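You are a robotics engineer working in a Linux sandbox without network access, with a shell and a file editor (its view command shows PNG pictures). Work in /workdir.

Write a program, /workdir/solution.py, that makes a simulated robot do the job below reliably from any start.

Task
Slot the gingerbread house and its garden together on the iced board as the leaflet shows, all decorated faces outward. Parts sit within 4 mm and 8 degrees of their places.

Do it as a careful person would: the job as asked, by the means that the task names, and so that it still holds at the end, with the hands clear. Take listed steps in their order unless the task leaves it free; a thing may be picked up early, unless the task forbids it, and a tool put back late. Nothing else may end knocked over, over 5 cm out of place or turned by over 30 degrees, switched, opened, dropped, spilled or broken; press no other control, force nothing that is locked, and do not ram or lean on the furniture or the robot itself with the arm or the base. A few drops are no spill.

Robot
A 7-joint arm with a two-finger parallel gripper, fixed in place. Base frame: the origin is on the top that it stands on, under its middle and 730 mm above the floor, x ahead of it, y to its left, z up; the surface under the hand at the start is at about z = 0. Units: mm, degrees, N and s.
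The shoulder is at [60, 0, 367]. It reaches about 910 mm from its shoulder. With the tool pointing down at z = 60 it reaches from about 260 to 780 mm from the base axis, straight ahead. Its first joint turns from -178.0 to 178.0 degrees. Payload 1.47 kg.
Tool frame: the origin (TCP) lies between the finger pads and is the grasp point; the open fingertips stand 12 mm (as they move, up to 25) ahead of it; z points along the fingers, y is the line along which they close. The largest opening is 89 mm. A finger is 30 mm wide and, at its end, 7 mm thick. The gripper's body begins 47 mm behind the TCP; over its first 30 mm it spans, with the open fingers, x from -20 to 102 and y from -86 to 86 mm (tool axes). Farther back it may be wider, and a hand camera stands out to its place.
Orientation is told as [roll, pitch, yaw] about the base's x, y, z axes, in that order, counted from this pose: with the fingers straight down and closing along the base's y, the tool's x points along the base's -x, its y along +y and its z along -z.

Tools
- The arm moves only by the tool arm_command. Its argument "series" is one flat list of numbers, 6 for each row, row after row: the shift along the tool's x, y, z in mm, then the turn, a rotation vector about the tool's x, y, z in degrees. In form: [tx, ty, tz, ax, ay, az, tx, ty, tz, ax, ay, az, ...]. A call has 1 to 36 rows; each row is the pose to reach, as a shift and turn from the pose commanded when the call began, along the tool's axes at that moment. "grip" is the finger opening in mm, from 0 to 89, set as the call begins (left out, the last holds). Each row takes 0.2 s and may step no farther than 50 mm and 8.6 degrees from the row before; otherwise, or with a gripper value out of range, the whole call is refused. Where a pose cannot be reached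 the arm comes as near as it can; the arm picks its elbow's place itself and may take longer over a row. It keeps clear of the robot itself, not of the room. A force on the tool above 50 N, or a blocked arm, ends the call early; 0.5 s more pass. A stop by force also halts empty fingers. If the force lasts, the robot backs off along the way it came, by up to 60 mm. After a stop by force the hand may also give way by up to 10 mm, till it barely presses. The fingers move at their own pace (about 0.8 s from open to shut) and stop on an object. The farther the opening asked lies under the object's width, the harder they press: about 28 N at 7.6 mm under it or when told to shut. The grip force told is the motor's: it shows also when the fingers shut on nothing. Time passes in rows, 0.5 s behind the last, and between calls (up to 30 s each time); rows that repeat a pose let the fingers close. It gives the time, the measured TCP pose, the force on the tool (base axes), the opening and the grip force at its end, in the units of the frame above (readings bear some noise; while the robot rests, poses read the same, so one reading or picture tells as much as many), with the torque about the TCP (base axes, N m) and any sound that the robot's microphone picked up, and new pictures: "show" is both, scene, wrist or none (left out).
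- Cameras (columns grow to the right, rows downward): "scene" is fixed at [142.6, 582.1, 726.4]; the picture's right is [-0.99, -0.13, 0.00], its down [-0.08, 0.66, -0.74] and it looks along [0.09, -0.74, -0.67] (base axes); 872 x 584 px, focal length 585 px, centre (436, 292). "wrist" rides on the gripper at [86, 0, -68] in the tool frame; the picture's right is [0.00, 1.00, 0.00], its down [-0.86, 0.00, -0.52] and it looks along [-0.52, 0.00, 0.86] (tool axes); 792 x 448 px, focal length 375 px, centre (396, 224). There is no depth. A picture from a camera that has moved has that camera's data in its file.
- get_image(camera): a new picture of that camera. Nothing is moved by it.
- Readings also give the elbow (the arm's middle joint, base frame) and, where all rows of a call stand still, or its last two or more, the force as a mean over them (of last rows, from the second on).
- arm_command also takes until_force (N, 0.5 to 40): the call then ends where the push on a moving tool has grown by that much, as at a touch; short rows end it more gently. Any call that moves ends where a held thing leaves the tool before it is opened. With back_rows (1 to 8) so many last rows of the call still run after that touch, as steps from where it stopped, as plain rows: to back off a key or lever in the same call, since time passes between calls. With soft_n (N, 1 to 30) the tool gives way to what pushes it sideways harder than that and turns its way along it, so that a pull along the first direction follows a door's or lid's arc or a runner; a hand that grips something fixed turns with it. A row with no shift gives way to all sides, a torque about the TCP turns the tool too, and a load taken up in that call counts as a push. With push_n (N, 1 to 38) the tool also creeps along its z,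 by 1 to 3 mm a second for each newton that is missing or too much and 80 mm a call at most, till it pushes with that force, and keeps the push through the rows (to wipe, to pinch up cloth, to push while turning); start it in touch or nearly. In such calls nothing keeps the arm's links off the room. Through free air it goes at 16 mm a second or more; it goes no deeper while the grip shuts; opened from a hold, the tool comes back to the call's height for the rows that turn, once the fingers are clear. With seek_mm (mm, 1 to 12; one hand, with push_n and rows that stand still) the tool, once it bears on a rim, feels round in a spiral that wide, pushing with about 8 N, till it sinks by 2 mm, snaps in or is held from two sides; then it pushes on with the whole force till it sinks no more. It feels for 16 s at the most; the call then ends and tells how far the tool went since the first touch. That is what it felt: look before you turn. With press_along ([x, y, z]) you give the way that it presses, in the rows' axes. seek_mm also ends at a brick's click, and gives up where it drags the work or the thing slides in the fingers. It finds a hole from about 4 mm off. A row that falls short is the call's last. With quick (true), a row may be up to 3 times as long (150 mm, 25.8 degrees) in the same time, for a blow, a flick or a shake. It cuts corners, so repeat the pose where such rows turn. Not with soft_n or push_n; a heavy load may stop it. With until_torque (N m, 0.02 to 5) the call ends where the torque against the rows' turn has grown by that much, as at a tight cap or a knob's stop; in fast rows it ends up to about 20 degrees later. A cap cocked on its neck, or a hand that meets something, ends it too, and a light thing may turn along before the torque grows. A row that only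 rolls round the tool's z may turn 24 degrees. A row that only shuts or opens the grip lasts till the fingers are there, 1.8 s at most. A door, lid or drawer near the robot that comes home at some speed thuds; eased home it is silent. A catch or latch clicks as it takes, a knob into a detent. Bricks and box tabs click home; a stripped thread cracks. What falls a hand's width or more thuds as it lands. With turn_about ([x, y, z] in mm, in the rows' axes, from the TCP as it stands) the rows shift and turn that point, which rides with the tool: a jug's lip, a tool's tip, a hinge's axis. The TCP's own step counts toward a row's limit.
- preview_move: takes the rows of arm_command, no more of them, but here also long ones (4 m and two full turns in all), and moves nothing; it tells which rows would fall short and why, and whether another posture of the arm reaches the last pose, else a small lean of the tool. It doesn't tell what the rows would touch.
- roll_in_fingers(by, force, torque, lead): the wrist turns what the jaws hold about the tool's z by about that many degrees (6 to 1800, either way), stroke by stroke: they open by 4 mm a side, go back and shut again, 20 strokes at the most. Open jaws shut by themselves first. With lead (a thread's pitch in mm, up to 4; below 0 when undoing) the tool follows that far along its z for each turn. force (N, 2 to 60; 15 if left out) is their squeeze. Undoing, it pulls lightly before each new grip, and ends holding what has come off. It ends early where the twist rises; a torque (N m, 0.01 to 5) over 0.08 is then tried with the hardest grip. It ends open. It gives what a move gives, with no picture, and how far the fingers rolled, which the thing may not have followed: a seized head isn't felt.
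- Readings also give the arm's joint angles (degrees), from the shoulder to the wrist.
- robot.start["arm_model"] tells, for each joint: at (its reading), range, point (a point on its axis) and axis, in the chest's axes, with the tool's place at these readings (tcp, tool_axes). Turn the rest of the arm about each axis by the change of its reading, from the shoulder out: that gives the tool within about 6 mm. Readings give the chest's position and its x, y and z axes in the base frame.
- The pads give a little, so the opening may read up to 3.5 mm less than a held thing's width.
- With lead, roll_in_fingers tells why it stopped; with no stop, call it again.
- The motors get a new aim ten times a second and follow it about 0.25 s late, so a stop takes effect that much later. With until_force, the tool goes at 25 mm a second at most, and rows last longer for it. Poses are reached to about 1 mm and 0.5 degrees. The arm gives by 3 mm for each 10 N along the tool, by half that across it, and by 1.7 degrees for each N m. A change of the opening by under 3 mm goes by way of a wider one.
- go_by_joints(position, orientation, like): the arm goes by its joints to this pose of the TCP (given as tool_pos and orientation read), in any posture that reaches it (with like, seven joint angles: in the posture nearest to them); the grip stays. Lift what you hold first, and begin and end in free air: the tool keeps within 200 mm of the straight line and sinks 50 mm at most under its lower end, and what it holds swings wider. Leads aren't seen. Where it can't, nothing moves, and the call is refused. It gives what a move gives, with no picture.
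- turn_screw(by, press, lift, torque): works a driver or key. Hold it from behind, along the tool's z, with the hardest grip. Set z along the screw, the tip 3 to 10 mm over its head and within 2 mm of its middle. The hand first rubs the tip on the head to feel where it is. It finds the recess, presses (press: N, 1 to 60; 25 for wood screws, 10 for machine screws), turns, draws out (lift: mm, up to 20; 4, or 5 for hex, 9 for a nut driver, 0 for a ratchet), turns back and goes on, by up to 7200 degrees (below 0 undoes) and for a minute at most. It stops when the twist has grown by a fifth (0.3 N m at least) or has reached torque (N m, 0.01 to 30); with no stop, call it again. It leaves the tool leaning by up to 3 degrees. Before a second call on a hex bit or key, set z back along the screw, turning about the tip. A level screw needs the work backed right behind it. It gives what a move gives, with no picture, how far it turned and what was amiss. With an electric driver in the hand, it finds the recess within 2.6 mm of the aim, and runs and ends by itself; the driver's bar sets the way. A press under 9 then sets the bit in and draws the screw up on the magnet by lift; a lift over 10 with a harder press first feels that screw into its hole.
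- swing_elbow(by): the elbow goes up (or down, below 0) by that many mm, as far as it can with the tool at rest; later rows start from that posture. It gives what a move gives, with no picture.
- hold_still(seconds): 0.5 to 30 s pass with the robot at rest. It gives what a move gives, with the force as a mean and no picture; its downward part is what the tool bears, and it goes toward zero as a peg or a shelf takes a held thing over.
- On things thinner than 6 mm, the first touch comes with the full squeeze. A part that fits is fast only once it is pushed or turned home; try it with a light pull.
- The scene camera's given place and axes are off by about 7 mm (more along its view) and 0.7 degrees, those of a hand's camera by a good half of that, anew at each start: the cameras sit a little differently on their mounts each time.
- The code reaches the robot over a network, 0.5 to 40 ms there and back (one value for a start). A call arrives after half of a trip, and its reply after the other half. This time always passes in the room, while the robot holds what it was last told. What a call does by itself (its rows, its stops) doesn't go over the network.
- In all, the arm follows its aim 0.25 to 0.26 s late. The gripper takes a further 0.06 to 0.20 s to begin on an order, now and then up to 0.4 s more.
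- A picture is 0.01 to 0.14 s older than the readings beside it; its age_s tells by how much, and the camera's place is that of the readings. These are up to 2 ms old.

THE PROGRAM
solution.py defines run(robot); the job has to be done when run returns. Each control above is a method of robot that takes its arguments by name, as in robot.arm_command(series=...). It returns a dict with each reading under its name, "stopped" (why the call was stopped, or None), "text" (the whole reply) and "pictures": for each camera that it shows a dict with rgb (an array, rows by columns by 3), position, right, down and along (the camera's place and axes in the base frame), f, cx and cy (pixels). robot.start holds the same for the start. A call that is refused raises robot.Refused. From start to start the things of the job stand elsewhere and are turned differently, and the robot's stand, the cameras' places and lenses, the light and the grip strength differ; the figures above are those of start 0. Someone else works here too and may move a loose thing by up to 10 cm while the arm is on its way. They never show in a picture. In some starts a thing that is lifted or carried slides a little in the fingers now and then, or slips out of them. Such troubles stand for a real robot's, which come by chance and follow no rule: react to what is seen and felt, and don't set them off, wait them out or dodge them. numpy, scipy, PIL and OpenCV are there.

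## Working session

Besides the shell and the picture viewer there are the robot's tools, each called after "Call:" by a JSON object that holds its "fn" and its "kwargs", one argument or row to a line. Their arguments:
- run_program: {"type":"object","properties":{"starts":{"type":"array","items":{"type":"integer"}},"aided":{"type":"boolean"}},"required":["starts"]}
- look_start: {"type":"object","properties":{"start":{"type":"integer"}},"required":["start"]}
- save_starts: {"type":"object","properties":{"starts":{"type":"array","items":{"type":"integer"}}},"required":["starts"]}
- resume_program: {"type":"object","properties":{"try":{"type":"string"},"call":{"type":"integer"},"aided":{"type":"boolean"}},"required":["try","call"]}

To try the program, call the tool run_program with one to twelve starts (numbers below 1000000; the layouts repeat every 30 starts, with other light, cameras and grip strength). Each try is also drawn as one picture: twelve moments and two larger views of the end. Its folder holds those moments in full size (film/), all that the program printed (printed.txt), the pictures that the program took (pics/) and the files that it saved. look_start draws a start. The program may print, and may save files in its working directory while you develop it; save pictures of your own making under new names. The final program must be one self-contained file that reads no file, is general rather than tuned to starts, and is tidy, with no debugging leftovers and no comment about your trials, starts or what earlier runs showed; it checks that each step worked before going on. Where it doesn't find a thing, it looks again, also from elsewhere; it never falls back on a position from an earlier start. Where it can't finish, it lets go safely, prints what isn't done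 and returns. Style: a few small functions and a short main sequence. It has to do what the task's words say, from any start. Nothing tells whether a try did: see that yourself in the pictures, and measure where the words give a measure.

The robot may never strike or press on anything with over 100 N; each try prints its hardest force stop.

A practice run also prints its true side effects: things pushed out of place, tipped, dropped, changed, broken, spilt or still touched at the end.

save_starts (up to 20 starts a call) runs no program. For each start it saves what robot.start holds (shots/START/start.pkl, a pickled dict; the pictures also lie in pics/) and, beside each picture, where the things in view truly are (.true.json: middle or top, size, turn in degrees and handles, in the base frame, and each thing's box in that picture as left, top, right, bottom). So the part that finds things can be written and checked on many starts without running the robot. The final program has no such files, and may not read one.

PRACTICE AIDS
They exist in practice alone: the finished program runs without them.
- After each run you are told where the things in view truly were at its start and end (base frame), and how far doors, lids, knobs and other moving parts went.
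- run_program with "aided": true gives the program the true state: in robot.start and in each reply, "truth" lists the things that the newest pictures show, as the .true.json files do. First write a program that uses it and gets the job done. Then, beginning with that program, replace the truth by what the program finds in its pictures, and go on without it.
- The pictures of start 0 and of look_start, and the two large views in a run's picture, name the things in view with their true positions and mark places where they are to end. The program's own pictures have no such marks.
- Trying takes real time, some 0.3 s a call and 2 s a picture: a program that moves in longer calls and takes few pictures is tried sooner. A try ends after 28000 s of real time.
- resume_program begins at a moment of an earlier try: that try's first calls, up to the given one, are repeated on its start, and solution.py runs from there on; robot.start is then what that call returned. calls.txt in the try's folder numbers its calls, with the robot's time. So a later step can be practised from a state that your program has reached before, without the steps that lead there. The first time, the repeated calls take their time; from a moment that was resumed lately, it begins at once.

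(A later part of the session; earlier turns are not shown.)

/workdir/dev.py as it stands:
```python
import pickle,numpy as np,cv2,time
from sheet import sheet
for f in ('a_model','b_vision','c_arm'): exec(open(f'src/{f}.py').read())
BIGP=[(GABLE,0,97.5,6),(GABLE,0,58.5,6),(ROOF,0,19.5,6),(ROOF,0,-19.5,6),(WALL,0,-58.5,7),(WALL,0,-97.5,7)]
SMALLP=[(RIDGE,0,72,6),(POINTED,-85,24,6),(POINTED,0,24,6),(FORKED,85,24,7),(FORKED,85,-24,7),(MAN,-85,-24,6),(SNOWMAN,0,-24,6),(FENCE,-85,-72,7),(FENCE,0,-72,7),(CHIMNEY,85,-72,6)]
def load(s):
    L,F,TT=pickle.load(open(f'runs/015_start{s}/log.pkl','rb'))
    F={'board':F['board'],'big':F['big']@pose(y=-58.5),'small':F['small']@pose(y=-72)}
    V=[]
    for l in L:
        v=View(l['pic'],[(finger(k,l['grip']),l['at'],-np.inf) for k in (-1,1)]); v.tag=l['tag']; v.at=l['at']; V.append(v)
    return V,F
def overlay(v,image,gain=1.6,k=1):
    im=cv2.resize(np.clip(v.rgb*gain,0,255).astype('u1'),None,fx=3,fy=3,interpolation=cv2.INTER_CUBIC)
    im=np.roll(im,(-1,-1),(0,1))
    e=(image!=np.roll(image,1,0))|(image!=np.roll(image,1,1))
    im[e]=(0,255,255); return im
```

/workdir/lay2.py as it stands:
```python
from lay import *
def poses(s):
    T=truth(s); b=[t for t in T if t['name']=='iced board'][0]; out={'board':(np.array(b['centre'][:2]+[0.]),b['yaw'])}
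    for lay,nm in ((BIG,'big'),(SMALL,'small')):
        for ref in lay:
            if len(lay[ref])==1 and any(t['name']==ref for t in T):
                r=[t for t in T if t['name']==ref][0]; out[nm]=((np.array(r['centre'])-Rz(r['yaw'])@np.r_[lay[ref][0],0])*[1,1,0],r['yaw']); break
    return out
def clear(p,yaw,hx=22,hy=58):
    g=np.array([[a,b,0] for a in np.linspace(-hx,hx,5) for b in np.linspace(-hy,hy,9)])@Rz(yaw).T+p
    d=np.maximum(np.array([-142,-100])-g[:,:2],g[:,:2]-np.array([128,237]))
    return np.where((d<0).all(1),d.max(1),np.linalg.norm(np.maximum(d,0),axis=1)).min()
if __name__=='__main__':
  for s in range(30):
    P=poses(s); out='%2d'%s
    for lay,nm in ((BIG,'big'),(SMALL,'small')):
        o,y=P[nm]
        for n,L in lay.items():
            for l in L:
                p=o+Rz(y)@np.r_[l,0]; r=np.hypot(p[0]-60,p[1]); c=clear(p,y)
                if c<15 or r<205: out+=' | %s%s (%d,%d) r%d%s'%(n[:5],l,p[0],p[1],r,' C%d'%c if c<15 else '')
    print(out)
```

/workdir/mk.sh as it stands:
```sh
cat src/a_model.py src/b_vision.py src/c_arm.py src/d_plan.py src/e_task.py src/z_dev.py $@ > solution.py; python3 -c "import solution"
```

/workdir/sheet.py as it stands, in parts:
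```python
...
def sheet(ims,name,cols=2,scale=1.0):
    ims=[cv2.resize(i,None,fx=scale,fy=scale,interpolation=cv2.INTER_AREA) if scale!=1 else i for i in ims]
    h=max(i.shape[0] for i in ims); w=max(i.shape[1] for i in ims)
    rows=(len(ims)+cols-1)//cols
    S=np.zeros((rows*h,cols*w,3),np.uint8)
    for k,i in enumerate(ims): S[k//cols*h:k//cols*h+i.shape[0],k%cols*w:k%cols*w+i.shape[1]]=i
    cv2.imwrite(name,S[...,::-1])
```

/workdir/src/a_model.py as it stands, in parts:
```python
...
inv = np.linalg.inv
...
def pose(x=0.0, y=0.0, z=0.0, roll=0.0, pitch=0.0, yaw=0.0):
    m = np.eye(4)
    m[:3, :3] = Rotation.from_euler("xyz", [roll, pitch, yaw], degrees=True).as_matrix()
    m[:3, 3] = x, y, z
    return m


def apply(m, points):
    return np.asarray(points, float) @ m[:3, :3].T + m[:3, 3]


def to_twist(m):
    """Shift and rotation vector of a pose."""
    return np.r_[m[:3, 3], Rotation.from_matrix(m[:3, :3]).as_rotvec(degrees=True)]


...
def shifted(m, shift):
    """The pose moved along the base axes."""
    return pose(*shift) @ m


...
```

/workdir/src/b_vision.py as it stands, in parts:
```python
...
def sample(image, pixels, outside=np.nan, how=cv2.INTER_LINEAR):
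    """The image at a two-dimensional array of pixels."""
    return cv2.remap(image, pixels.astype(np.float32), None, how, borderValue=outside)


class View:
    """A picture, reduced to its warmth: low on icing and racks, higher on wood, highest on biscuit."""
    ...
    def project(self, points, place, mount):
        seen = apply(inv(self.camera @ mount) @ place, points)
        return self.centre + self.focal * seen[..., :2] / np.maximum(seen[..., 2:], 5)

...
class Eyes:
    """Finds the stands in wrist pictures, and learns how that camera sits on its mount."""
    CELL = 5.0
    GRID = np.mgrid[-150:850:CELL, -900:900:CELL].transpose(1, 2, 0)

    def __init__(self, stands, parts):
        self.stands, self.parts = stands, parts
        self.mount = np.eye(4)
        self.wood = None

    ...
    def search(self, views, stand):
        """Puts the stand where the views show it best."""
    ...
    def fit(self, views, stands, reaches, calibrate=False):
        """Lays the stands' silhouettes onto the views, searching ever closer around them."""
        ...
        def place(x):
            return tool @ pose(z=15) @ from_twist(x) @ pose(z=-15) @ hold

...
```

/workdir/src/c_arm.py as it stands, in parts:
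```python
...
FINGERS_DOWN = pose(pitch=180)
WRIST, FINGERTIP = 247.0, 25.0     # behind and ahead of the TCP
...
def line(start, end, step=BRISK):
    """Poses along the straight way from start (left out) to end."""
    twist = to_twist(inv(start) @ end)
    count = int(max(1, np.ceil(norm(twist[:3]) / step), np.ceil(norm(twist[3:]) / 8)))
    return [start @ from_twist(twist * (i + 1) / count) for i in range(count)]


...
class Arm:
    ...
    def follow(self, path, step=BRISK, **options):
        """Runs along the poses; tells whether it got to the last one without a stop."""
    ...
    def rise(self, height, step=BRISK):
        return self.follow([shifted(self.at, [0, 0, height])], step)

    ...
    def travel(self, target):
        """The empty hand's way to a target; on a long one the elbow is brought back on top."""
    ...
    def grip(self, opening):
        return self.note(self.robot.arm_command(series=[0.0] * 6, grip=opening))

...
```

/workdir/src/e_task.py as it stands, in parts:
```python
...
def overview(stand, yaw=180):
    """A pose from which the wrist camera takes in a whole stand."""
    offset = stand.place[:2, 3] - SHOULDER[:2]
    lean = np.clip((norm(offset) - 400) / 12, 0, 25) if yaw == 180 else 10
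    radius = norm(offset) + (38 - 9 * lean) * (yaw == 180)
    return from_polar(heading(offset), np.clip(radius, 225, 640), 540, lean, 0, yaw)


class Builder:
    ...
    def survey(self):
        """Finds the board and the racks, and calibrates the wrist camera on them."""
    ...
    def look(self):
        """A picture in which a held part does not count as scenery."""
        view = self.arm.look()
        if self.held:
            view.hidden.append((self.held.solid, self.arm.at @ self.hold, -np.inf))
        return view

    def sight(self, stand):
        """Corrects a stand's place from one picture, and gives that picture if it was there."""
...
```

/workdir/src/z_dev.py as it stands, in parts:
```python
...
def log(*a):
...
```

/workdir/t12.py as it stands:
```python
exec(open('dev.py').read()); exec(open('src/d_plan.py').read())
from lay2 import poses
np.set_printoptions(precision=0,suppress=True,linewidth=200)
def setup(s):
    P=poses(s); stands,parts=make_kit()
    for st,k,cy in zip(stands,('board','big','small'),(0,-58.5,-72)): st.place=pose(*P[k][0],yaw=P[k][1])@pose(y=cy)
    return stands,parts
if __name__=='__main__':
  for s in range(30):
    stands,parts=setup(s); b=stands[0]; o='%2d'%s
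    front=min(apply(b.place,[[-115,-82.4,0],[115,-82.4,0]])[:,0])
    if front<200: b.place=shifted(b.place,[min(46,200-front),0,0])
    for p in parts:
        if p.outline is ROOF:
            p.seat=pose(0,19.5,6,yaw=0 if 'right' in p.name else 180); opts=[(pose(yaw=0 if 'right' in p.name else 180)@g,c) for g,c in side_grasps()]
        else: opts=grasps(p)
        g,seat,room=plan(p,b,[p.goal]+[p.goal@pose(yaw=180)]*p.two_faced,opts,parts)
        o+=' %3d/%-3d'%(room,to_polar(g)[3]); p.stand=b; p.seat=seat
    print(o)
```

```bash
cd /workdir; python3 - <<'E'
exec(open('t12.py').read().split("if __name__")[0])
import json
ims=[]
for s in range(30):
    stands,parts=setup(s); b=stands[0]
    S=pickle.load(open(f'shots/{s}/start.pkl','rb')); v=View(S['pictures']['scene'])
    X,Y=np.meshgrid(np.arange(-330,330,2.1),np.arange(340,-130,-2.1))
    px=v.project(np.stack([X,Y,0*X+2],-1),b.place,np.eye(4))
    im=np.clip(sample(v.rgb,px,[0,0,0])*1.5,0,255).astype('u1').copy()
    f=lambda x,y:(int((x+330)/2.1),int((340-y)/2.1))
    cv2.rectangle(im,f(-165,117.5),f(165,-117.5),(0,255,0),1)
    for y in (150,200): cv2.line(im,f(-330,y),f(330,y),(255,0,0) if y==150 else (0,0,255),1)
    cv2.putText(im,str(s),(3,20),0,.7,(255,255,0),2); ims.append(im)
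sheet(ims,'v/m.png',cols=5)
E
grep -o '{"name": "[^"]*leaflet[^}]*}' shots/16/pics/*.true.json shots/22/pics/*.true.json
```

```text
shots/16/pics/000_scene.true.json:{"name": "gingerbread house leaflet", "centre": [560.0, -52.0, 133.0], "size": [420.0, 193.0, 265.0], "yaw": -89.0, "tilt": 0, "foot_top_z": [0.0, 265.0], "box": [556, 151, 824, 411]}
shots/16/pics/000_wrist.true.json:{"name": "gingerbread house leaflet", "centre": [560.0, -52.0, 133.0], "size": [420.0, 193.0, 265.0], "yaw": -89.0, "tilt": 0, "foot_top_z": [0.0, 265.0], "box": [219, 129, 792, 448]}
shots/22/pics/000_scene.true.json:{"name": "gingerbread house leaflet", "centre": [517.0, 56.0, 133.0], "size": [420.0, 193.0, 265.0], "yaw": -87.0, "tilt": 0, "foot_top_z": [0.0, 265.0], "box": [188, 79, 388, 347]}
shots/22/pics/000_wrist.true.json:{"name": "gingerbread house leaflet", "centre": [517.0, 56.0, 133.0], "size": [420.0, 193.0, 265.0], "yaw": -87.0, "tilt": 0, "foot_top_z": [0.0, 265.0], "box": [0, 69, 379, 448]}
```

View /workdir/v/m.png

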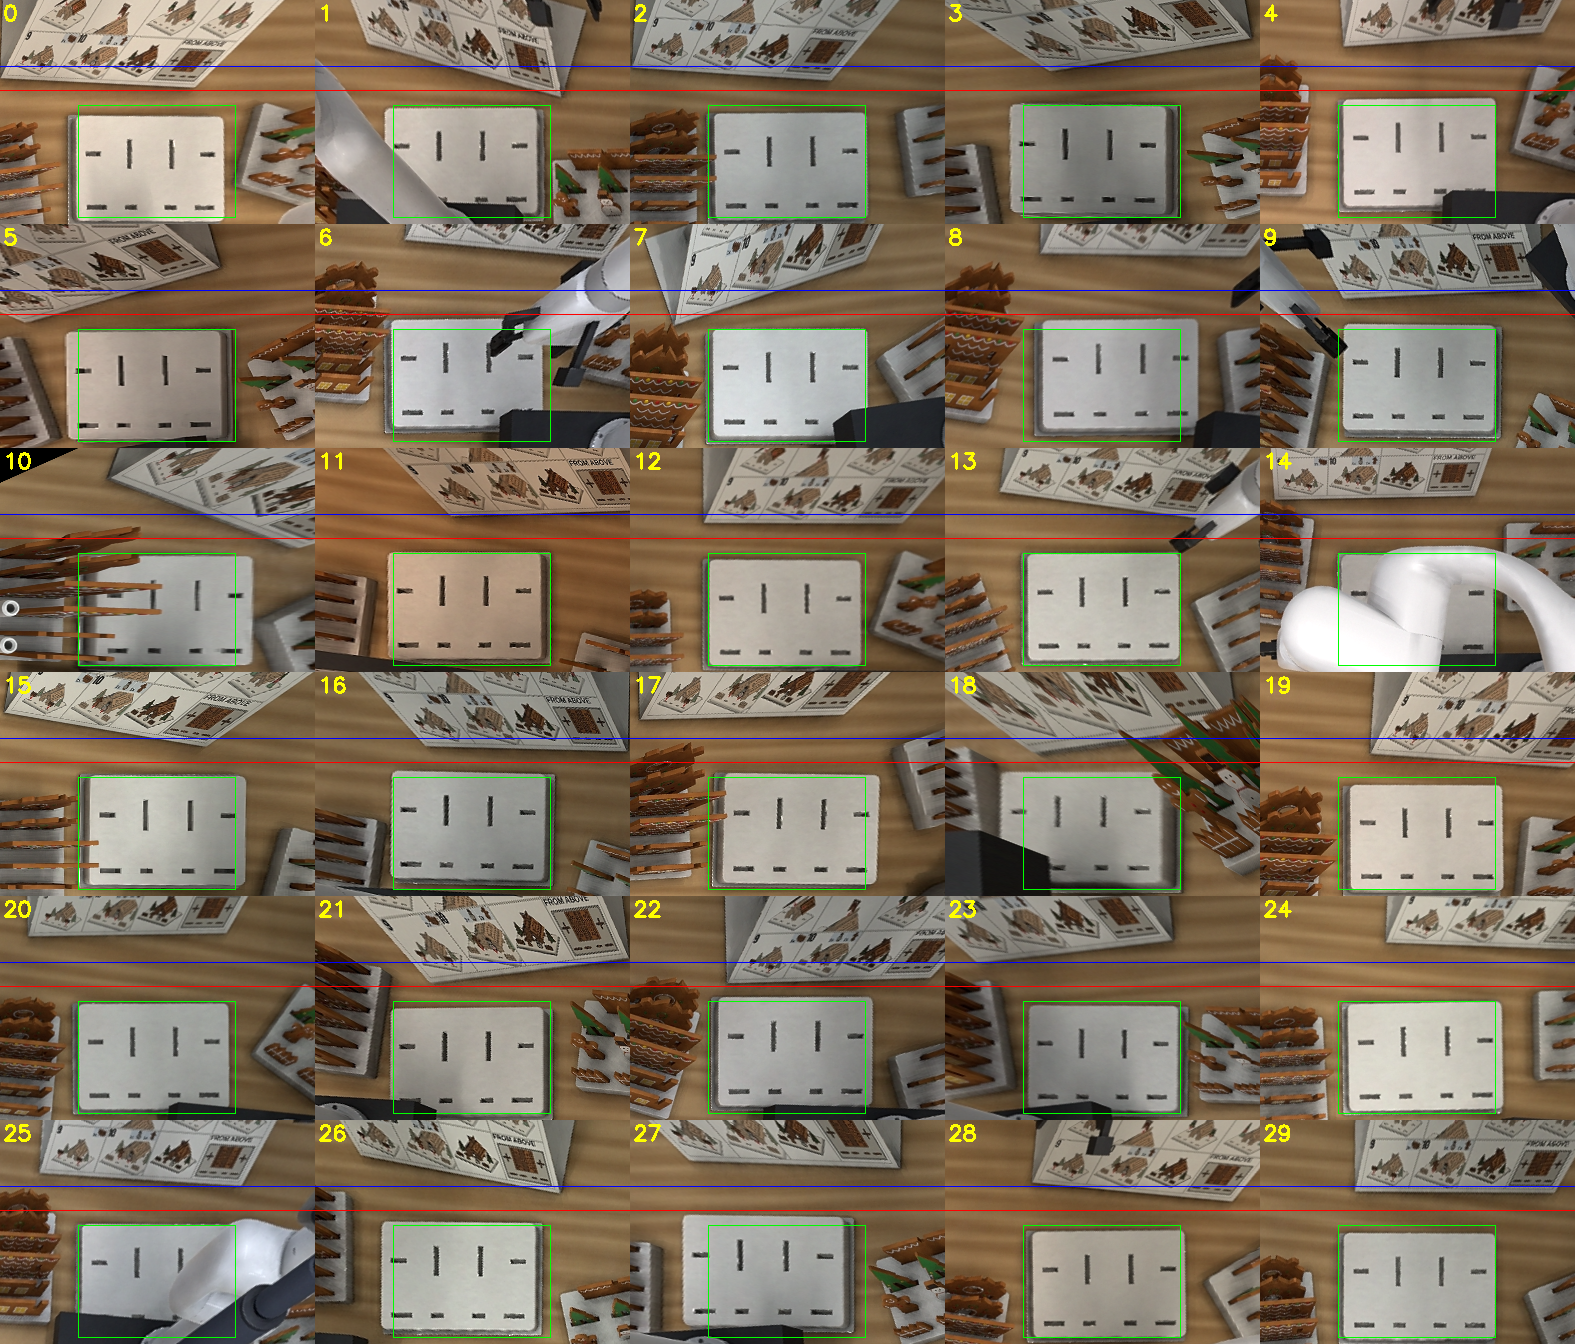

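```bash
cd /workdir; cat > src/x_drag.py <<'E'
def _run(robot):
    b=Builder(robot); arm=b.arm; b.survey()
    arm.grip(0)
    for stand,spot,force in ((b.board,(125,-10),12),(b.board,(-125,-10),25),(b.stands[2],(-100,72),12),(b.stands[2],(100,72),25)):
        t=stand.place@pose(*spot,stand.top+FINGERTIP,yaw=-90)@FINGERS_DOWN
        arm.travel(shifted(t,[0,0,130])); b.sight(stand); before=stand.place
        arm.follow([shifted(t,[0,0,8])],10,until_force=4)
        arm.follow([shifted(t,[0,0,-5])],1.5,until_force=4); log('touch',arm.at[2,3]-t[2,3],arm.reply['contact_force'])
        arm.follow([arm.at]*5,push_n=force); log('press',arm.at[2,3]-t[2,3],arm.reply['contact_force'])
        for k in range(2):
            arm.follow([shifted(arm.at,stand.place[:3,1]*8)],2,push_n=force); log('drag',(arm.at-t)[:3,3],arm.reply['contact_force'])
        arm.rise(130); arm.travel(overview(stand)); v=[b.look()]; b.eyes.search(v,stand); b.eyes.fit(v,[stand],(3,2.5))
        log('moved',stand.name,to_twist(inv(before)@stand.place)[[0,1,5]],apply(inv(before)@stand.place,[*spot,0])[:2]-spot)
E
sh mk.sh src/x_drag.py
```

```text
(no output)
```

Call:
{"fn": "run_program", "kwargs": {
  "starts": [20]
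}}

```text
start 20: the program ran to its end; ended at 160 s after 77 calls; force stops 1, the hardest at 50 N; side effects: none; picture: runs/022_start20/film.png
truly, at the start (base frame, mm): iced board middle [253.0, 230.0, 10.0], turned -84.0 degrees; ridge biscuit middle [359.0, -170.0, 36.0], turned -120.0 degrees; door gable middle [262.0, 520.0, 63.0], turned -90.0 degrees; window gable middle [301.0, 520.0, 63.0], turned -90.0 degrees; chimney biscuit middle [192.0, -172.0, 36.0], turned -120.0 degrees; gingerbread man middle [318.0, -49.0, 44.0], turned -120.0 degrees; snowman biscuit middle [276.0, -122.0, 45.0], turned -120.0 degrees; wall biscuit middle [106.0, 520.0, 43.0], turned -90.0 degrees; roof biscuit middle [184.0, 520.0, 56.0], turned -90.0 degrees; forked tree biscuit middle [233.0, -196.0, 47.0], turned -120.0 degrees; pointed tree biscuit middle [360.0, -73.0, 51.0], turned -120.0 degrees; fence biscuit middle [277.0, -25.0, 30.0], turned -120.0 degrees; wall biscuit middle [145.0, 520.0, 43.0], turned -90.0 degrees; roof biscuit middle [223.0, 520.0, 56.0], turned -90.0 degrees; forked tree biscuit middle [275.0, -220.0, 47.0], turned -120.0 degrees; pointed tree biscuit middle [317.0, -146.0, 51.0], turned -120.0 degrees
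truly, at the end (base frame, mm): iced board middle [253.0, 230.0, 8.0], turned -84.0 degrees; ridge biscuit middle [374.0, -180.0, 36.0], turned -119.0 degrees; door gable middle [262.0, 520.0, 63.0], turned -90.0 degrees; window gable middle [301.0, 520.0, 63.0], turned -90.0 degrees; chimney biscuit middle [209.0, -185.0, 36.0], turned -119.0 degrees; gingerbread man middle [332.0, -60.0, 44.0], turned -119.0 degrees; snowman biscuit middle [290.0, -133.0, 45.0], turned -119.0 degrees; wall biscuit middle [106.0, 520.0, 43.0], turned -90.0 degrees; roof biscuit middle [184.0, 520.0, 56.0], turned -90.0 degrees; forked tree biscuit middle [248.0, -207.0, 47.0], turned -119.0 degrees; pointed tree biscuit middle [374.0, -83.0, 51.0], turned -119.0 degrees; fence biscuit middle [290.0, -36.0, 30.0], turned -119.0 degrees; wall biscuit middle [145.0, 520.0, 43.0], turned -90.0 degrees; roof biscuit middle [223.0, 520.0, 56.0], turned -90.0 degrees; forked tree biscuit middle [290.0, -231.0, 47.0], turned -119.0 degrees; pointed tree biscuit middle [332.0, -157.0, 51.0], turned -119.0 degrees
clock 159.6 last:  159.6 c77 #17 moved small rack [5.65 11.19 4.45] [-0.24 18.73]
```

```bash
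cd /workdir; cat runs/022_start20/log.txt
```

```text
  57.0 c29 #9 survey [1.80 -3.12 -1.46 0.65 -0.10 0.18] [0.91 0.87 0.87]
  69.3 c34 #10   sight board 1.00 [-0.14 -0.29 -0.04]
  75.0 c36 #10   STOP stopped in row 7: the force on the tool changed by as much a [0.50 -0.10 1.70]
  77.0 c36 #10 touch -0.80 [0.50 -0.10 1.70]
  78.7 c37 #10 press -1.30 [-1.10 -0.30 11.60]
  78.7 c38 #10   STOP stopped in row 6: the force on the tool passed its limit at  [-0.30 -0.10 0.30]
  80.4 c38 #10 drag [6.94 1.55 -1.10] [-0.30 -0.10 0.30]
  81.9 c39 #10 drag [12.44 1.95 -1.60] [-4.00 -1.30 9.70]
  87.2 c42 #11 moved board [0.08 0.74 0.14] [0.11 1.04]
  92.9 c45 #12   sight board 0.99 [0.26 -0.63 -0.08]
  98.7 c47 #12   STOP stopped in row 9: the force on the tool changed by as much a [-0.50 0.70 2.00]
 100.9 c47 #12 touch -1.00 [-0.50 0.70 2.00]
 102.6 c48 #12 press -3.00 [-4.90 -6.70 25.70]
 104.1 c49 #12 drag [4.01 3.60 -3.40] [-10.90 -5.00 23.30]
 105.8 c50 #12 drag [11.61 6.10 -3.60] [-11.50 -5.00 23.80]
 113.1 c55 #13 moved board [-0.09 0.40 0.04] [-0.08 0.31]
 120.7 c59 #14   sight small rack 0.78 [-0.29 -0.33 0.15]
 126.5 c61 #14   STOP stopped in row 9: the force on the tool changed by as much a [0.30 0.10 0.60]
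 128.9 c61 #14 touch -0.80 [0.30 0.10 0.60]
 130.6 c62 #14 press -0.80 [-4.40 0.10 11.60]
 132.1 c63 #14 drag [4.82 -3.40 -0.80] [-5.80 1.90 13.10]
 133.6 c64 #14 drag [11.92 -7.80 -0.80] [-4.90 1.00 13.40]
 137.9 c67 #15 moved small rack [-3.49 7.49 -3.85] [1.57 14.05]
 142.3 c69 #16   sight small rack 0.70 [0.11 -0.48 -0.11]
 148.1 c71 #16   STOP stopped in row 8: the force on the tool changed by as much a [-0.90 0.40 1.00]
 150.2 c71 #16 touch -0.60 [-0.90 0.40 1.00]
 151.9 c72 #16 press -0.60 [-5.30 5.30 24.20]
 153.6 c73 #16 drag [8.80 -6.19 -0.80] [-2.60 1.60 24.00]
 155.3 c74 #16 drag [14.50 -10.39 -0.60] [-5.20 4.90 26.50]
 159.6 c77 #17 moved small rack [5.65 11.19 4.45] [-0.24 18.73]
```

```bash
cd /workdir && ls -la . src && cat mk.sh && cat src/a_model.py
```

```text
.:
total 216
drwxr-xr-x  9 agent agent  4096 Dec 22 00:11 .
drwxr-xr-x 22 root  root   4096 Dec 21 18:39 ..
-rw-r--r--  1 agent agent  1017 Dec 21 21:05 dev.py
-rw-r--r--  1 agent agent   929 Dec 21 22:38 g1.py
-rw-r--r--  1 agent agent  1040 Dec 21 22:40 g2.py
-rw-r--r--  1 agent agent   719 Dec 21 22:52 g3.py
-rw-r--r--  1 agent agent  1189 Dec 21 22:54 g4.py
-rw-r--r--  1 agent agent   723 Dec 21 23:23 g5.py
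-rw-r--r--  1 agent agent  2374 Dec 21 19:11 head0.py
-rw-r--r--  1 agent agent   889 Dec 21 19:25 head1.py
-rw-r--r--  1 agent agent  1817 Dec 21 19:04 kin.py
-rw-r--r--  1 agent agent  1462 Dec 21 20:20 lay.py
-rw-r--r--  1 agent agent  1149 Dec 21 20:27 lay2.py
-rw-r--r--  1 agent agent   662 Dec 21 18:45 lib0.py
-rw-r--r--  1 agent agent   136 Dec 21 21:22 mk.sh
drwxr-xr-x  2 agent agent  4096 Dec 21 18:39 pics
-rw-r--r--  1 agent agent   505 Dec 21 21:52 rd.py
-rw-r--r--  1 agent agent   528 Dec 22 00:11 res.py
drwxr-xr-x 56 agent agent  4096 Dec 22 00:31 runs
-rw-r--r--  1 agent agent   453 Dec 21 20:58 sheet.py
drwxr-xr-x 32 agent agent  4096 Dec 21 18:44 shots
-rw-r--r--  1 agent agent 43561 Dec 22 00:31 solution.py
drwxr-xr-x  2 agent agent  4096 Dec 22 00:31 src
drwxr-xr-x  2 agent agent  4096 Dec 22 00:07 src_old
drwxr-xr-x  3 agent agent  4096 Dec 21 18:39 start0
-rw-r--r--  1 agent agent  1269 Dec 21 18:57 t1.py
-rw-r--r--  1 agent agent   605 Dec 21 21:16 t10.py
-rw-r--r--  1 agent agent   167 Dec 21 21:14 t11.py
-rw-r--r--  1 agent agent   970 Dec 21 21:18 t12.py
-rw-r--r--  1 agent agent   964 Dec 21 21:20 t13.py
-rw-r--r--  1 agent agent   862 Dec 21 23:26 t14.py
-rw-r--r--  1 agent agent   677 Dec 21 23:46 t15.py
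-rw-r--r--  1 agent agent  1845 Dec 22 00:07 t16.py
-rw-r--r--  1 agent agent   694 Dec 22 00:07 t17.py
-rw-r--r--  1 agent agent  1040 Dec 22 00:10 t18.py
-rw-r--r--  1 agent agent   996 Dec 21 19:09 t2.py
-rw-r--r--  1 agent agent  1207 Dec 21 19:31 t3.py
-rw-r--r--  1 agent agent  1682 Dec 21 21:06 t4.py
-rw-r--r--  1 agent agent   478 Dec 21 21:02 t5.py
-rw-r--r--  1 agent agent  2013 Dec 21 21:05 t6.py
-rw-r--r--  1 agent agent   626 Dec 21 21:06 t7.py
-rw-r--r--  1 agent agent  1559 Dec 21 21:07 t8.py
-rw-r--r--  1 agent agent  1261 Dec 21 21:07 t9.py
drwxr-xr-x  2 agent agent  4096 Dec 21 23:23 v

src:
total 76
drwxr-xr-x 2 agent agent  4096 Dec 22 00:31 .
drwxr-xr-x 9 agent agent  4096 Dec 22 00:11 ..
-rw-r--r-- 1 agent agent  7268 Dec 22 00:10 a_model.py
-rw-r--r-- 1 agent agent 12192 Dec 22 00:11 b_vision.py
-rw-r--r-- 1 agent agent  7205 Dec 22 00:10 c_arm.py
-rw-r--r-- 1 agent agent  1906 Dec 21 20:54 collect.py
-rw-r--r-- 1 agent agent  5219 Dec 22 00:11 d_plan.py
-rw-r--r-- 1 agent agent  7020 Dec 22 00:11 e_task.py
-rw-r--r-- 1 agent agent  2715 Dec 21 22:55 x_cap.py
-rw-r--r-- 1 agent agent  1048 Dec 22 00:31 x_drag.py
-rw-r--r-- 1 agent agent  1337 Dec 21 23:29 x_grip.py
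-rw-r--r-- 1 agent agent  3649 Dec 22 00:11 x_prev.py
-rw-r--r-- 1 agent agent  3609 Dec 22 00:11 z_dev.py
cat src/a_model.py src/b_vision.py src/c_arm.py src/d_plan.py src/e_task.py src/z_dev.py $@ > solution.py; python3 -c "import solution"
"""Slots the gingerbread house and its garden together on the iced board.

Lengths are in mm and angles in degrees. A pose is a 4 x 4 matrix.
"""
from dataclasses import dataclass

import cv2
import numpy as np
from scipy.optimize import least_squares
from scipy.spatial.transform import Rotation

inv = np.linalg.inv
norm = np.linalg.norm


# ---------------------------------------------------------------- geometry

def pose(x=0.0, y=0.0, z=0.0, roll=0.0, pitch=0.0, yaw=0.0):
    m = np.eye(4)
    m[:3, :3] = Rotation.from_euler("xyz", [roll, pitch, yaw], degrees=True).as_matrix()
    m[:3, 3] = x, y, z
    return m


def apply(m, points):
    return np.asarray(points, float) @ m[:3, :3].T + m[:3, 3]


def to_twist(m):
    """Shift and rotation vector of a pose."""
    return np.r_[m[:3, 3], Rotation.from_matrix(m[:3, :3]).as_rotvec(degrees=True)]


def from_twist(twist):
    m = np.eye(4)
    m[:3, :3] = Rotation.from_rotvec(twist[3:], degrees=True).as_matrix()
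    m[:3, 3] = twist[:3]
    return m


def shifted(m, shift):
    """The pose moved along the base axes."""
    return pose(*shift) @ m


def heading(vector):
    return np.degrees(np.arctan2(vector[1], vector[0]))


# ---------------------------------------------------------------- the kit

GREY, WOOD, BISCUIT, UNKNOWN = range(4)
THICKNESS = 8.0


def mirrored(*half):
    return np.array(list(half) + [(-x, z) for x, z in reversed(half)], float)


def tab(half_width):
    return (half_width - 1.5, 0), (half_width, 1.5), (half_width, 11)


def notches(depth):
    return (39, 0), (40.5, 1.5), (40.5, depth), (49.5, depth), (49.5, 1.5), (51, 0)


# A biscuit's frame: x across it, z up from its lowest point, the decorated face toward -y.
WALL = mirrored(*tab(30), (65, 11), (65, 71), (51, 71), (49.5, 69.5), (49.5, 41), (40.5, 41),
                (40.5, 69.5), (39, 71))
GABLE = mirrored(*notches(30), (65, 0), (65, 55), (43, 77), (50, 84.5), (50, 88), (38.5, 99.5),
                 (35, 99.5), (28, 92), (6, 114), (4.5, 112.5), (4.5, 102))
RIDGE = mirrored(*notches(12), (75, 0), (75, 60), (6, 60), (4.5, 58.5), (4.5, 52))
ROOF = mirrored((75, 0), (75, 100))
CHIMNEY = mirrored((4.5, 24), (4.5, 12.5), (17, 0), (18, 0), (18, 51), (21, 51), (21, 60))
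FORKED = mirrored(*tab(15), (28, 11), (28, 15), (16, 39.5), (22.5, 39.5), (22.5, 41), (12, 64),
                  (17, 64), (17, 66), (11.5, 78), (9, 79), (6, 79), (4.5, 77.5), (4.5, 45.5))
POINTED = mirrored((4.5, 36), (4.5, 1.5), (6, 0), (28, 0), (28, 4), (16, 28.5), (22.5, 28.5),
                   (22.5, 30), (12, 53), (16.5, 53), (16.5, 55), (2, 90))
FENCE = mirrored(*tab(20), (30, 11), (30, 37), (23, 46), (15.3, 37), (7.6, 46), (0.1, 37))
MAN = mirrored(*tab(12), (15, 12), (16.5, 17), (15, 23), (12, 27), (12, 31), (10, 31), (10, 42),
               (20, 44), (25, 47), (25.5, 51), (23, 55), (17, 56.5), (7, 56), (10, 59),
               (11.5, 65), (10, 71), (6, 75), (2, 76))
SNOWMAN = mirrored(*tab(12), (14, 11), (18, 17), (20, 24), (18, 33), (14, 39), (9, 43), (12, 48),
                   (13, 54), (11, 60), (10, 62), (14.5, 62), (14.5, 66), (9.5, 66), (9.5, 78))


class Solid:
    """An outline in the x-z plane, thickened along y, with points sampled along its edges."""

    def __init__(self, kind, outline, thickness=THICKNESS, place=np.eye(4)):
        self.kind = kind
        faces = [np.insert(outline, 1, side * thickness / 2, axis=1) for side in (-1, 1)]
        self.faces = apply(place, faces)
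        starts = np.vstack([*self.faces, self.faces[0]])
        spans = np.vstack([*np.roll(self.faces, -1, axis=1), self.faces[1]]) - starts
        counts = (norm(spans, axis=1) / 2.5).astype(int)
        shares = np.concatenate([(np.arange(n) + 0.5) / n for n in counts if n])
        spans = np.repeat(spans, counts, axis=0)
        self.points = np.repeat(starts, counts, axis=0) + spans * shares[:, None]
        self.tangents = spans / norm(spans, axis=1, keepdims=True)


def slab(half_x, half_y, bottom, top, radius):
    """A flat grey block with rounded corners."""
    turns = np.radians([quarter + a for quarter in (0, 90, 180, 270) for a in (0, 30, 60, 90)])
    centres = np.repeat([(1, 1), (-1, 1), (-1, -1), (1, -1)], 4, axis=0) * [half_x - radius, half_y - radius]
    outline = centres + radius * np.c_[np.cos(turns), np.sin(turns)]
    return Solid(GREY, outline, top - bottom, pose(z=(top + bottom) / 2, roll=90))


@dataclass(eq=False)
class Stand:
    """The board or a rack. Slots are (x, y, yaw, length) in its frame."""
    name: str
    slabs: list
    top: float
    slots: tuple = ()
    place: np.ndarray = None


@dataclass(eq=False)
class Part:
    name: str
    outline: np.ndarray
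    stand: Stand        # what it stands on, None while it is held
    seat: np.ndarray    # its pose on that stand
    goal: np.ndarray    # its pose on the board
    depth: float        # how far the fingertips reach down over it
    travel: float       # how far it slides from the first touch to its place
    two_faced: bool = False

    def __post_init__(self):
        self.solid = Solid(BISCUIT, self.outline)
        self.height = self.outline[:, 1].max()


def make_kit():
    """The stands, and the parts in the leaflet's order."""
    slots = [(side * x, y, yaw, length) for side in (-1, 1) for x, y, yaw, length in
             ((45, 30, 90, 61), (122, 30, 0, 31), (115, -82.4, 0, 41), (42, -82.4, 0, 25))]
    board = Stand("board", [slab(165, 117.5, 0, 3.2, 3), slab(157.6, 110.2, 3, 17.7, 10)], 19, slots)
    large = Stand("large rack", [slab(87.3, 112.3, 0, 17.9, 6)], 18)
    small = Stand("small rack", [slab(124.2, 89.9, 0, 17.9, 6)], 18)
    roof = pose(80, 0, 64.7, roll=-45, yaw=90)
    parts = [
        Part("left wall", WALL, large, pose(0, -97.5, 7), pose(-45, 30, 8, yaw=-90), 18, 11),
        Part("right wall", WALL, large, pose(0, -58.5, 7), pose(45, 30, 8, yaw=90), 18, 11),
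        Part("window gable", GABLE, large, pose(0, 97.5, 6), pose(0, 75, 19, yaw=180), 32, 60),
        Part("door gable", GABLE, large, pose(0, 58.5, 6), pose(0, -15, 19), 32, 60),
        Part("ridge", RIDGE, small, pose(0, 72, 6), pose(0, 30, 107, yaw=90), 20, 24, True),
        Part("right roof", ROOF, large, pose(0, 19.5, 6), pose(y=30) @ roof, 20, 13),
        Part("left roof", ROOF, large, pose(0, -19.5, 6), pose(y=30, yaw=180) @ roof, 20, 13),
        Part("chimney", CHIMNEY, small, pose(85, -72, 6), pose(0, 30, 135), 16, 32, True),
        Part("left forked tree", FORKED, small, pose(85, 24, 7), pose(-122, 30, 8), 25, 11, True),
        Part("right forked tree", FORKED, small, pose(85, -24, 7), pose(122, 30, 8), 25, 11, True),
        Part("left pointed tree", POINTED, small, pose(-85, 24, 6), pose(-122, 30, 19, yaw=90), 20, 68, True),
        Part("right pointed tree", POINTED, small, pose(0, 24, 6), pose(122, 30, 19, yaw=90), 20, 68, True),
        Part("left fence", FENCE, small, pose(-85, -72, 7), pose(-115, -82.4, 8), 16, 11, True),
        Part("right fence", FENCE, small, pose(0, -72, 7), pose(115, -82.4, 8), 16, 11, True),
        Part("gingerbread man", MAN, small, pose(-85, -24, 6), pose(-42, -82.4, 8), 22, 11),
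        Part("snowman", SNOWMAN, small, pose(0, -24, 6), pose(42, -82.4, 8), 22, 11),
    ]
    return [board, large, small], parts
```

```bash
cd /workdir && cat src/b_vision.py
```

```text
# ---------------------------------------------------------------- seeing

def finger(side, opening):
    outline = np.array([(-2, 28), (10, 28), (11, 18), (18, 17), (22, -12), (45, -30), (-2, -30)])
    return Solid(UNKNOWN, (outline + [opening / 2, 0]) * [side, 1], 36, pose(yaw=90))


def sample(image, pixels, outside=np.nan, how=cv2.INTER_LINEAR):
    """The image at a two-dimensional array of pixels."""
    return cv2.remap(image, pixels.astype(np.float32), None, how, borderValue=outside)


class View:
    """A picture, reduced to its warmth: low on icing and racks, higher on wood, highest on biscuit."""
    FINE = 3

    def __init__(self, picture, hidden=()):
        self.rgb = np.asarray(picture["rgb"], np.float32)
        red, green, blue = np.log(self.rgb + 6).transpose(2, 0, 1)
        self.warmth = red - blue + 3 * np.maximum(green - red - 0.15, 0)
        self.brightness = green
        self.camera = np.eye(4)
        self.camera[:3] = np.transpose([picture[k] for k in ("right", "down", "along", "position")])
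        self.focal, self.centre = picture["f"], np.array([picture["cx"], picture["cy"]]) - 0.5
        self.hidden = list(hidden)

    def project(self, points, place, mount):
        seen = apply(inv(self.camera @ mount) @ place, points)
        return self.centre + self.focal * seen[..., :2] / np.maximum(seen[..., 2:], 5)

    def render(self, solids, mount):
        """The class that each pixel would show, on a finer grid; solids are (solid, place, floor)."""
        image = np.full(np.array(self.warmth.shape) * self.FINE, WOOD, np.uint8)
        for solid, place, floor in sorted([*solids, *self.hidden], key=lambda s: s[0].kind):
            faces = np.maximum(apply(place, solid.faces), [-np.inf, -np.inf, floor])
            near, far = np.round(self.project(faces, np.eye(4), mount) * self.FINE * 8).astype(np.int32)
            sides = np.stack([near, far, np.roll(far, 1, 0), np.roll(near, 1, 0)], axis=1)
            for polygon in (near, far, *sides):
                cv2.fillPoly(image, [polygon], solid.kind, shift=3)
        return image

    def classes(self, image, pixels):
        return sample(image, pixels * self.FINE, UNKNOWN, cv2.INTER_NEAREST)

    def match(self, solids, place, image, mount, reach):
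        """Finds the silhouette of the solids within so many pixels of where it is expected.

        Gives the points (in the frame of place), the normals and the pixels where they were found,
        and how many were looked for.
        """
        points, tangents, kinds = [], [], []
        for solid, at, floor in solids:
            clear = apply(at, solid.points)[:, 2] > floor + 2
            points.append(apply(inv(place) @ at, solid.points[clear]))
            tangents.append(solid.tangents[clear] @ (inv(place) @ at)[:3, :3].T)
            kinds.append(np.full(clear.sum(), solid.kind))
        points, tangents, kinds = map(np.concatenate, (points, tangents, kinds))
        pixels = self.project(points, place, mount)
        normals = (self.project(points + tangents, place, mount) - pixels) @ [[0, 1], [-1, 0]]
        normals /= norm(normals, axis=1, keepdims=True) + 1e-9
        steps = np.array([-3, -0.5, 0.5, 3])[:, None]
        a, b, c, d = self.classes(image, pixels[:, None] + normals[:, None] * steps).T.astype(int)
        edge = (a == b) & (c == d) & (b != c) & (np.maximum(b, c) < UNKNOWN) & ((b == kinds) | (c == kinds))
        points, pixels, normals = points[edge], pixels[edge], (normals * np.sign(c - b)[:, None])[edge]
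        if not edge.any():
            return points, normals, pixels, 0
        steps = np.arange(-reach - 1.5, reach + 1.6, 0.5)
        profile = sample(self.warmth, pixels[:, None] + normals[:, None] * steps[:, None])
        rise = np.nan_to_num(profile[:, 6:] - profile[:, :-6]) * (1 - 0.4 * (steps[3:-3] / reach) ** 2)
        pixels = pixels + normals * steps[3 + rise.argmax(axis=1), None]
        offset = self.halfway(pixels, normals)
        found = (rise.max(axis=1) > 0.2) & (abs(offset) < 1.5)
        return points[found], normals[found], (pixels + normals * offset[:, None])[found], len(found)

    def halfway(self, pixels, normals):
        """How far along each normal the colour is halfway between that of the two sides."""
        steps = np.linspace(-3, 3, 13)
        colours = sample(self.rgb, pixels[:, None] + normals[:, None] * steps[:, None], [np.nan] * 3)
        first, last = colours[:, :2].mean(axis=1), colours[:, -2:].mean(axis=1)
        shares = np.einsum("nkc,nc->nk", colours[:, 2:-2] - first[:, None], last - first)
        shares /= ((last - first) ** 2).sum(axis=1, keepdims=True) + 1
        return (0.5 - np.clip(shares, 0, 1)).sum(axis=1) * 0.5


def solids_on(stand, parts):
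    """What a stand and its parts add to a picture, as View.render takes it."""
    return ([(solid, stand.place, -np.inf) for solid in stand.slabs]
            + [(p.solid, stand.place @ p.seat, stand.top) for p in parts if p.stand is stand])


def probes(stand, parts):
    """Points on and around a stand, by what they should show and by their height."""
    rim = stand.slabs[-1].points[::12, :2]
    inward = np.sign(rim) * (abs(rim) > abs(rim).max(axis=0) - 8)
    found = {("raised", stand.top): [rim - 7 * inward, rim * 0.6], ("table", 5): [rim + 16 * inward]}
    for x, y, yaw, length in stand.slots:
        along = np.outer(np.arange(4 - length / 2, length / 2, 6), [1, 0, 0])
        found.setdefault(("slot", stand.top), []).append(apply(pose(x, y, yaw=yaw), along)[:, :2])
    for part in (p for p in parts if p.stand is stand):
        points = apply(part.seat, part.solid.points[::2] * [0.7, 0, 1])
        for level in (40, 70, 100, 130):
            found.setdefault(("biscuit", level), []).append(points[abs(points[:, 2] - level) < 6, :2])
    return {key: np.vstack(points) for key, points in found.items()}


class Eyes:
    """Finds the stands in wrist pictures, and learns how that camera sits on its mount."""
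    CELL = 5.0
    GRID = np.mgrid[-150:850:CELL, -900:900:CELL].transpose(1, 2, 0)

    def __init__(self, stands, parts):
        self.stands, self.parts = stands, parts
        self.mount = np.eye(4)
        self.wood = None

    def scenery(self):
        return [s for stand in self.stands if stand.place is not None for s in solids_on(stand, self.parts)]

    def from_above(self, view, image, height):
        """An image that goes with the view, laid out on the grid at that height."""
        pixels = view.project(np.insert(self.GRID, 2, height, axis=2), np.eye(4), self.mount)
        return np.where(view.classes(view.render([], self.mount), pixels) == UNKNOWN, np.nan, sample(image, pixels))

    def evidence(self, views, kind, height):
        """A map of the table: above 0 where the views show that kind of thing, below where they don't."""
        maps = []
        for view in views:
            grey, biscuit = view.warmth < self.wood - 0.27, view.warmth > self.wood + 0.3
            dark = cv2.morphologyEx(view.brightness, cv2.MORPH_BLACKHAT, np.ones((25, 25))) > 0.3
            image = {"raised": 2.0 * (grey | biscuit) - 1, "table": 1 - 2.0 * grey - biscuit,
                     "slot": 2.0 * dark - 1, "biscuit": 2.0 * biscuit - 1}[kind]
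            maps.append(self.from_above(view, image.astype(np.float32), height))
        return np.nansum(maps, axis=0) / np.maximum(np.isfinite(maps).sum(axis=0), 1)

    def candidates(self, views, stand):
        """The three places that suit the stand best, with their scores; near its last place, if it has one."""
        points = probes(stand, self.parts)
        maps = {key: np.pad(self.evidence(views, *key), 50).astype(np.float32) for key in points}
        rows, columns = self.GRID.shape[:2]
        yaws, allowed = np.arange(0, 360, 4), True
        if stand.place is not None:
            yaws = heading(stand.place[:, 0]) + np.arange(-60, 61, 4)
            allowed = norm(self.GRID - stand.place[:2, 3], axis=2) < 170
        ranked = []
        for yaw in yaws:
            score = np.where(allowed, np.zeros((rows, columns)), -np.inf)
            for key, group in points.items():
                cells = np.round(group @ pose(yaw=yaw)[:2, :2].T / self.CELL).astype(int) + 50
                count = sum(len(others) for (kind, _), others in points.items() if kind == key[0])
                score += sum(maps[key][i:i + rows, j:j + columns] for i, j in cells) / count
            ranked.append((score.max(), pose(*self.GRID.reshape(-1, 2)[score.argmax()], yaw=yaw)))
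        best = []
        for score, place in sorted(ranked, key=lambda entry: -entry[0]):
            if all(norm(to_twist(inv(other) @ place)) > 20 for _, other in best):
                best.append((score, place))
        return best[:3]

    def search(self, views, stand):
        """Puts the stand where the views show it best."""
        if self.wood is None:
            self.wood = np.nanmedian([self.from_above(v, v.warmth, 0)[50:130] for v in views])
        results = []
        for score, stand.place in self.candidates(views, stand):
            self.fit(views, [stand], (12, 6))
            results.append((score + 3 * self.agreement(views, stand, within=3), stand.place))
        stand.place = max(results, key=lambda entry: entry[0])[1]

    def fit(self, views, stands, reaches, calibrate=False):
        """Lays the stands' silhouettes onto the views, searching ever closer around them."""
        def unpack(x):
            places = [s.place @ pose(*step[:2], yaw=step[2]) for s, step in zip(stands, x.reshape(-1, 3))]
            return places, self.mount @ from_twist(x[-6:]) if calibrate else self.mount

        def misses(x):
            places, mount = unpack(x)
            return np.concatenate([((view.project(points, places[i], mount) - found) * normals).sum(axis=1)
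                                   for view, i, (points, normals, found, _) in matches]
                                  + [0.1 * x, to_twist(mount) * np.repeat([0.1, 1.0], 3)])

        for reach in reaches:
            images = [view.render(self.scenery(), self.mount) for view in views]
            matches = [(view, i, view.match(solids_on(stand, self.parts), stand.place, image, self.mount, reach))
                       for view, image in zip(views, images) for i, stand in enumerate(stands)]
            result = least_squares(misses, np.zeros(3 * len(stands) + 6 * calibrate), loss="cauchy",
                                   f_scale=reach / 5, max_nfev=15)
            places, self.mount = unpack(result.x)
            for stand, place in zip(stands, places):
                stand.place = place

    def agreement(self, views, stand, solids=None, within=1.5):
        """The share of a stand's silhouette, or of that of some solids on it, that the views show."""
        hits = sought = 0
        for view in views:
            points, normals, found, count = view.match(solids or solids_on(stand, self.parts), stand.place,
                                                       view.render(self.scenery(), self.mount), self.mount, 4)
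            hits += (norm(view.project(points, stand.place, self.mount) - found, axis=1) < within).sum()
            sought += count
        return hits / max(sought, 20)

    def fit_held(self, view, part, tool, hold):
        """The pose in the tool frame at which the view shows a held part, and the share of its silhouette found."""
        def place(x):
            return tool @ pose(z=15) @ from_twist(x) @ pose(z=-15) @ hold

        def misses(x):
            return np.r_[((view.project(points, place(x), self.mount) - found) * normals).sum(axis=1),
                         x * [0.1, 0.3, 0.1, 0.5, 0.1, 0.5]]

        slide = np.zeros(6)
        for reach in (10, 5, 2.5):
            solids = [(part.solid, place(slide), -np.inf)]
            image = view.render(self.scenery() + solids, self.mount)
            points, normals, found, count = view.match(solids, place(slide), image, self.mount, reach)
            slide = least_squares(misses, slide, loss="cauchy", f_scale=reach / 5, max_nfev=15).x
        return inv(tool) @ place(slide), (abs(misses(slide)[:-6]) < 1).sum() / max(count, 20)
```

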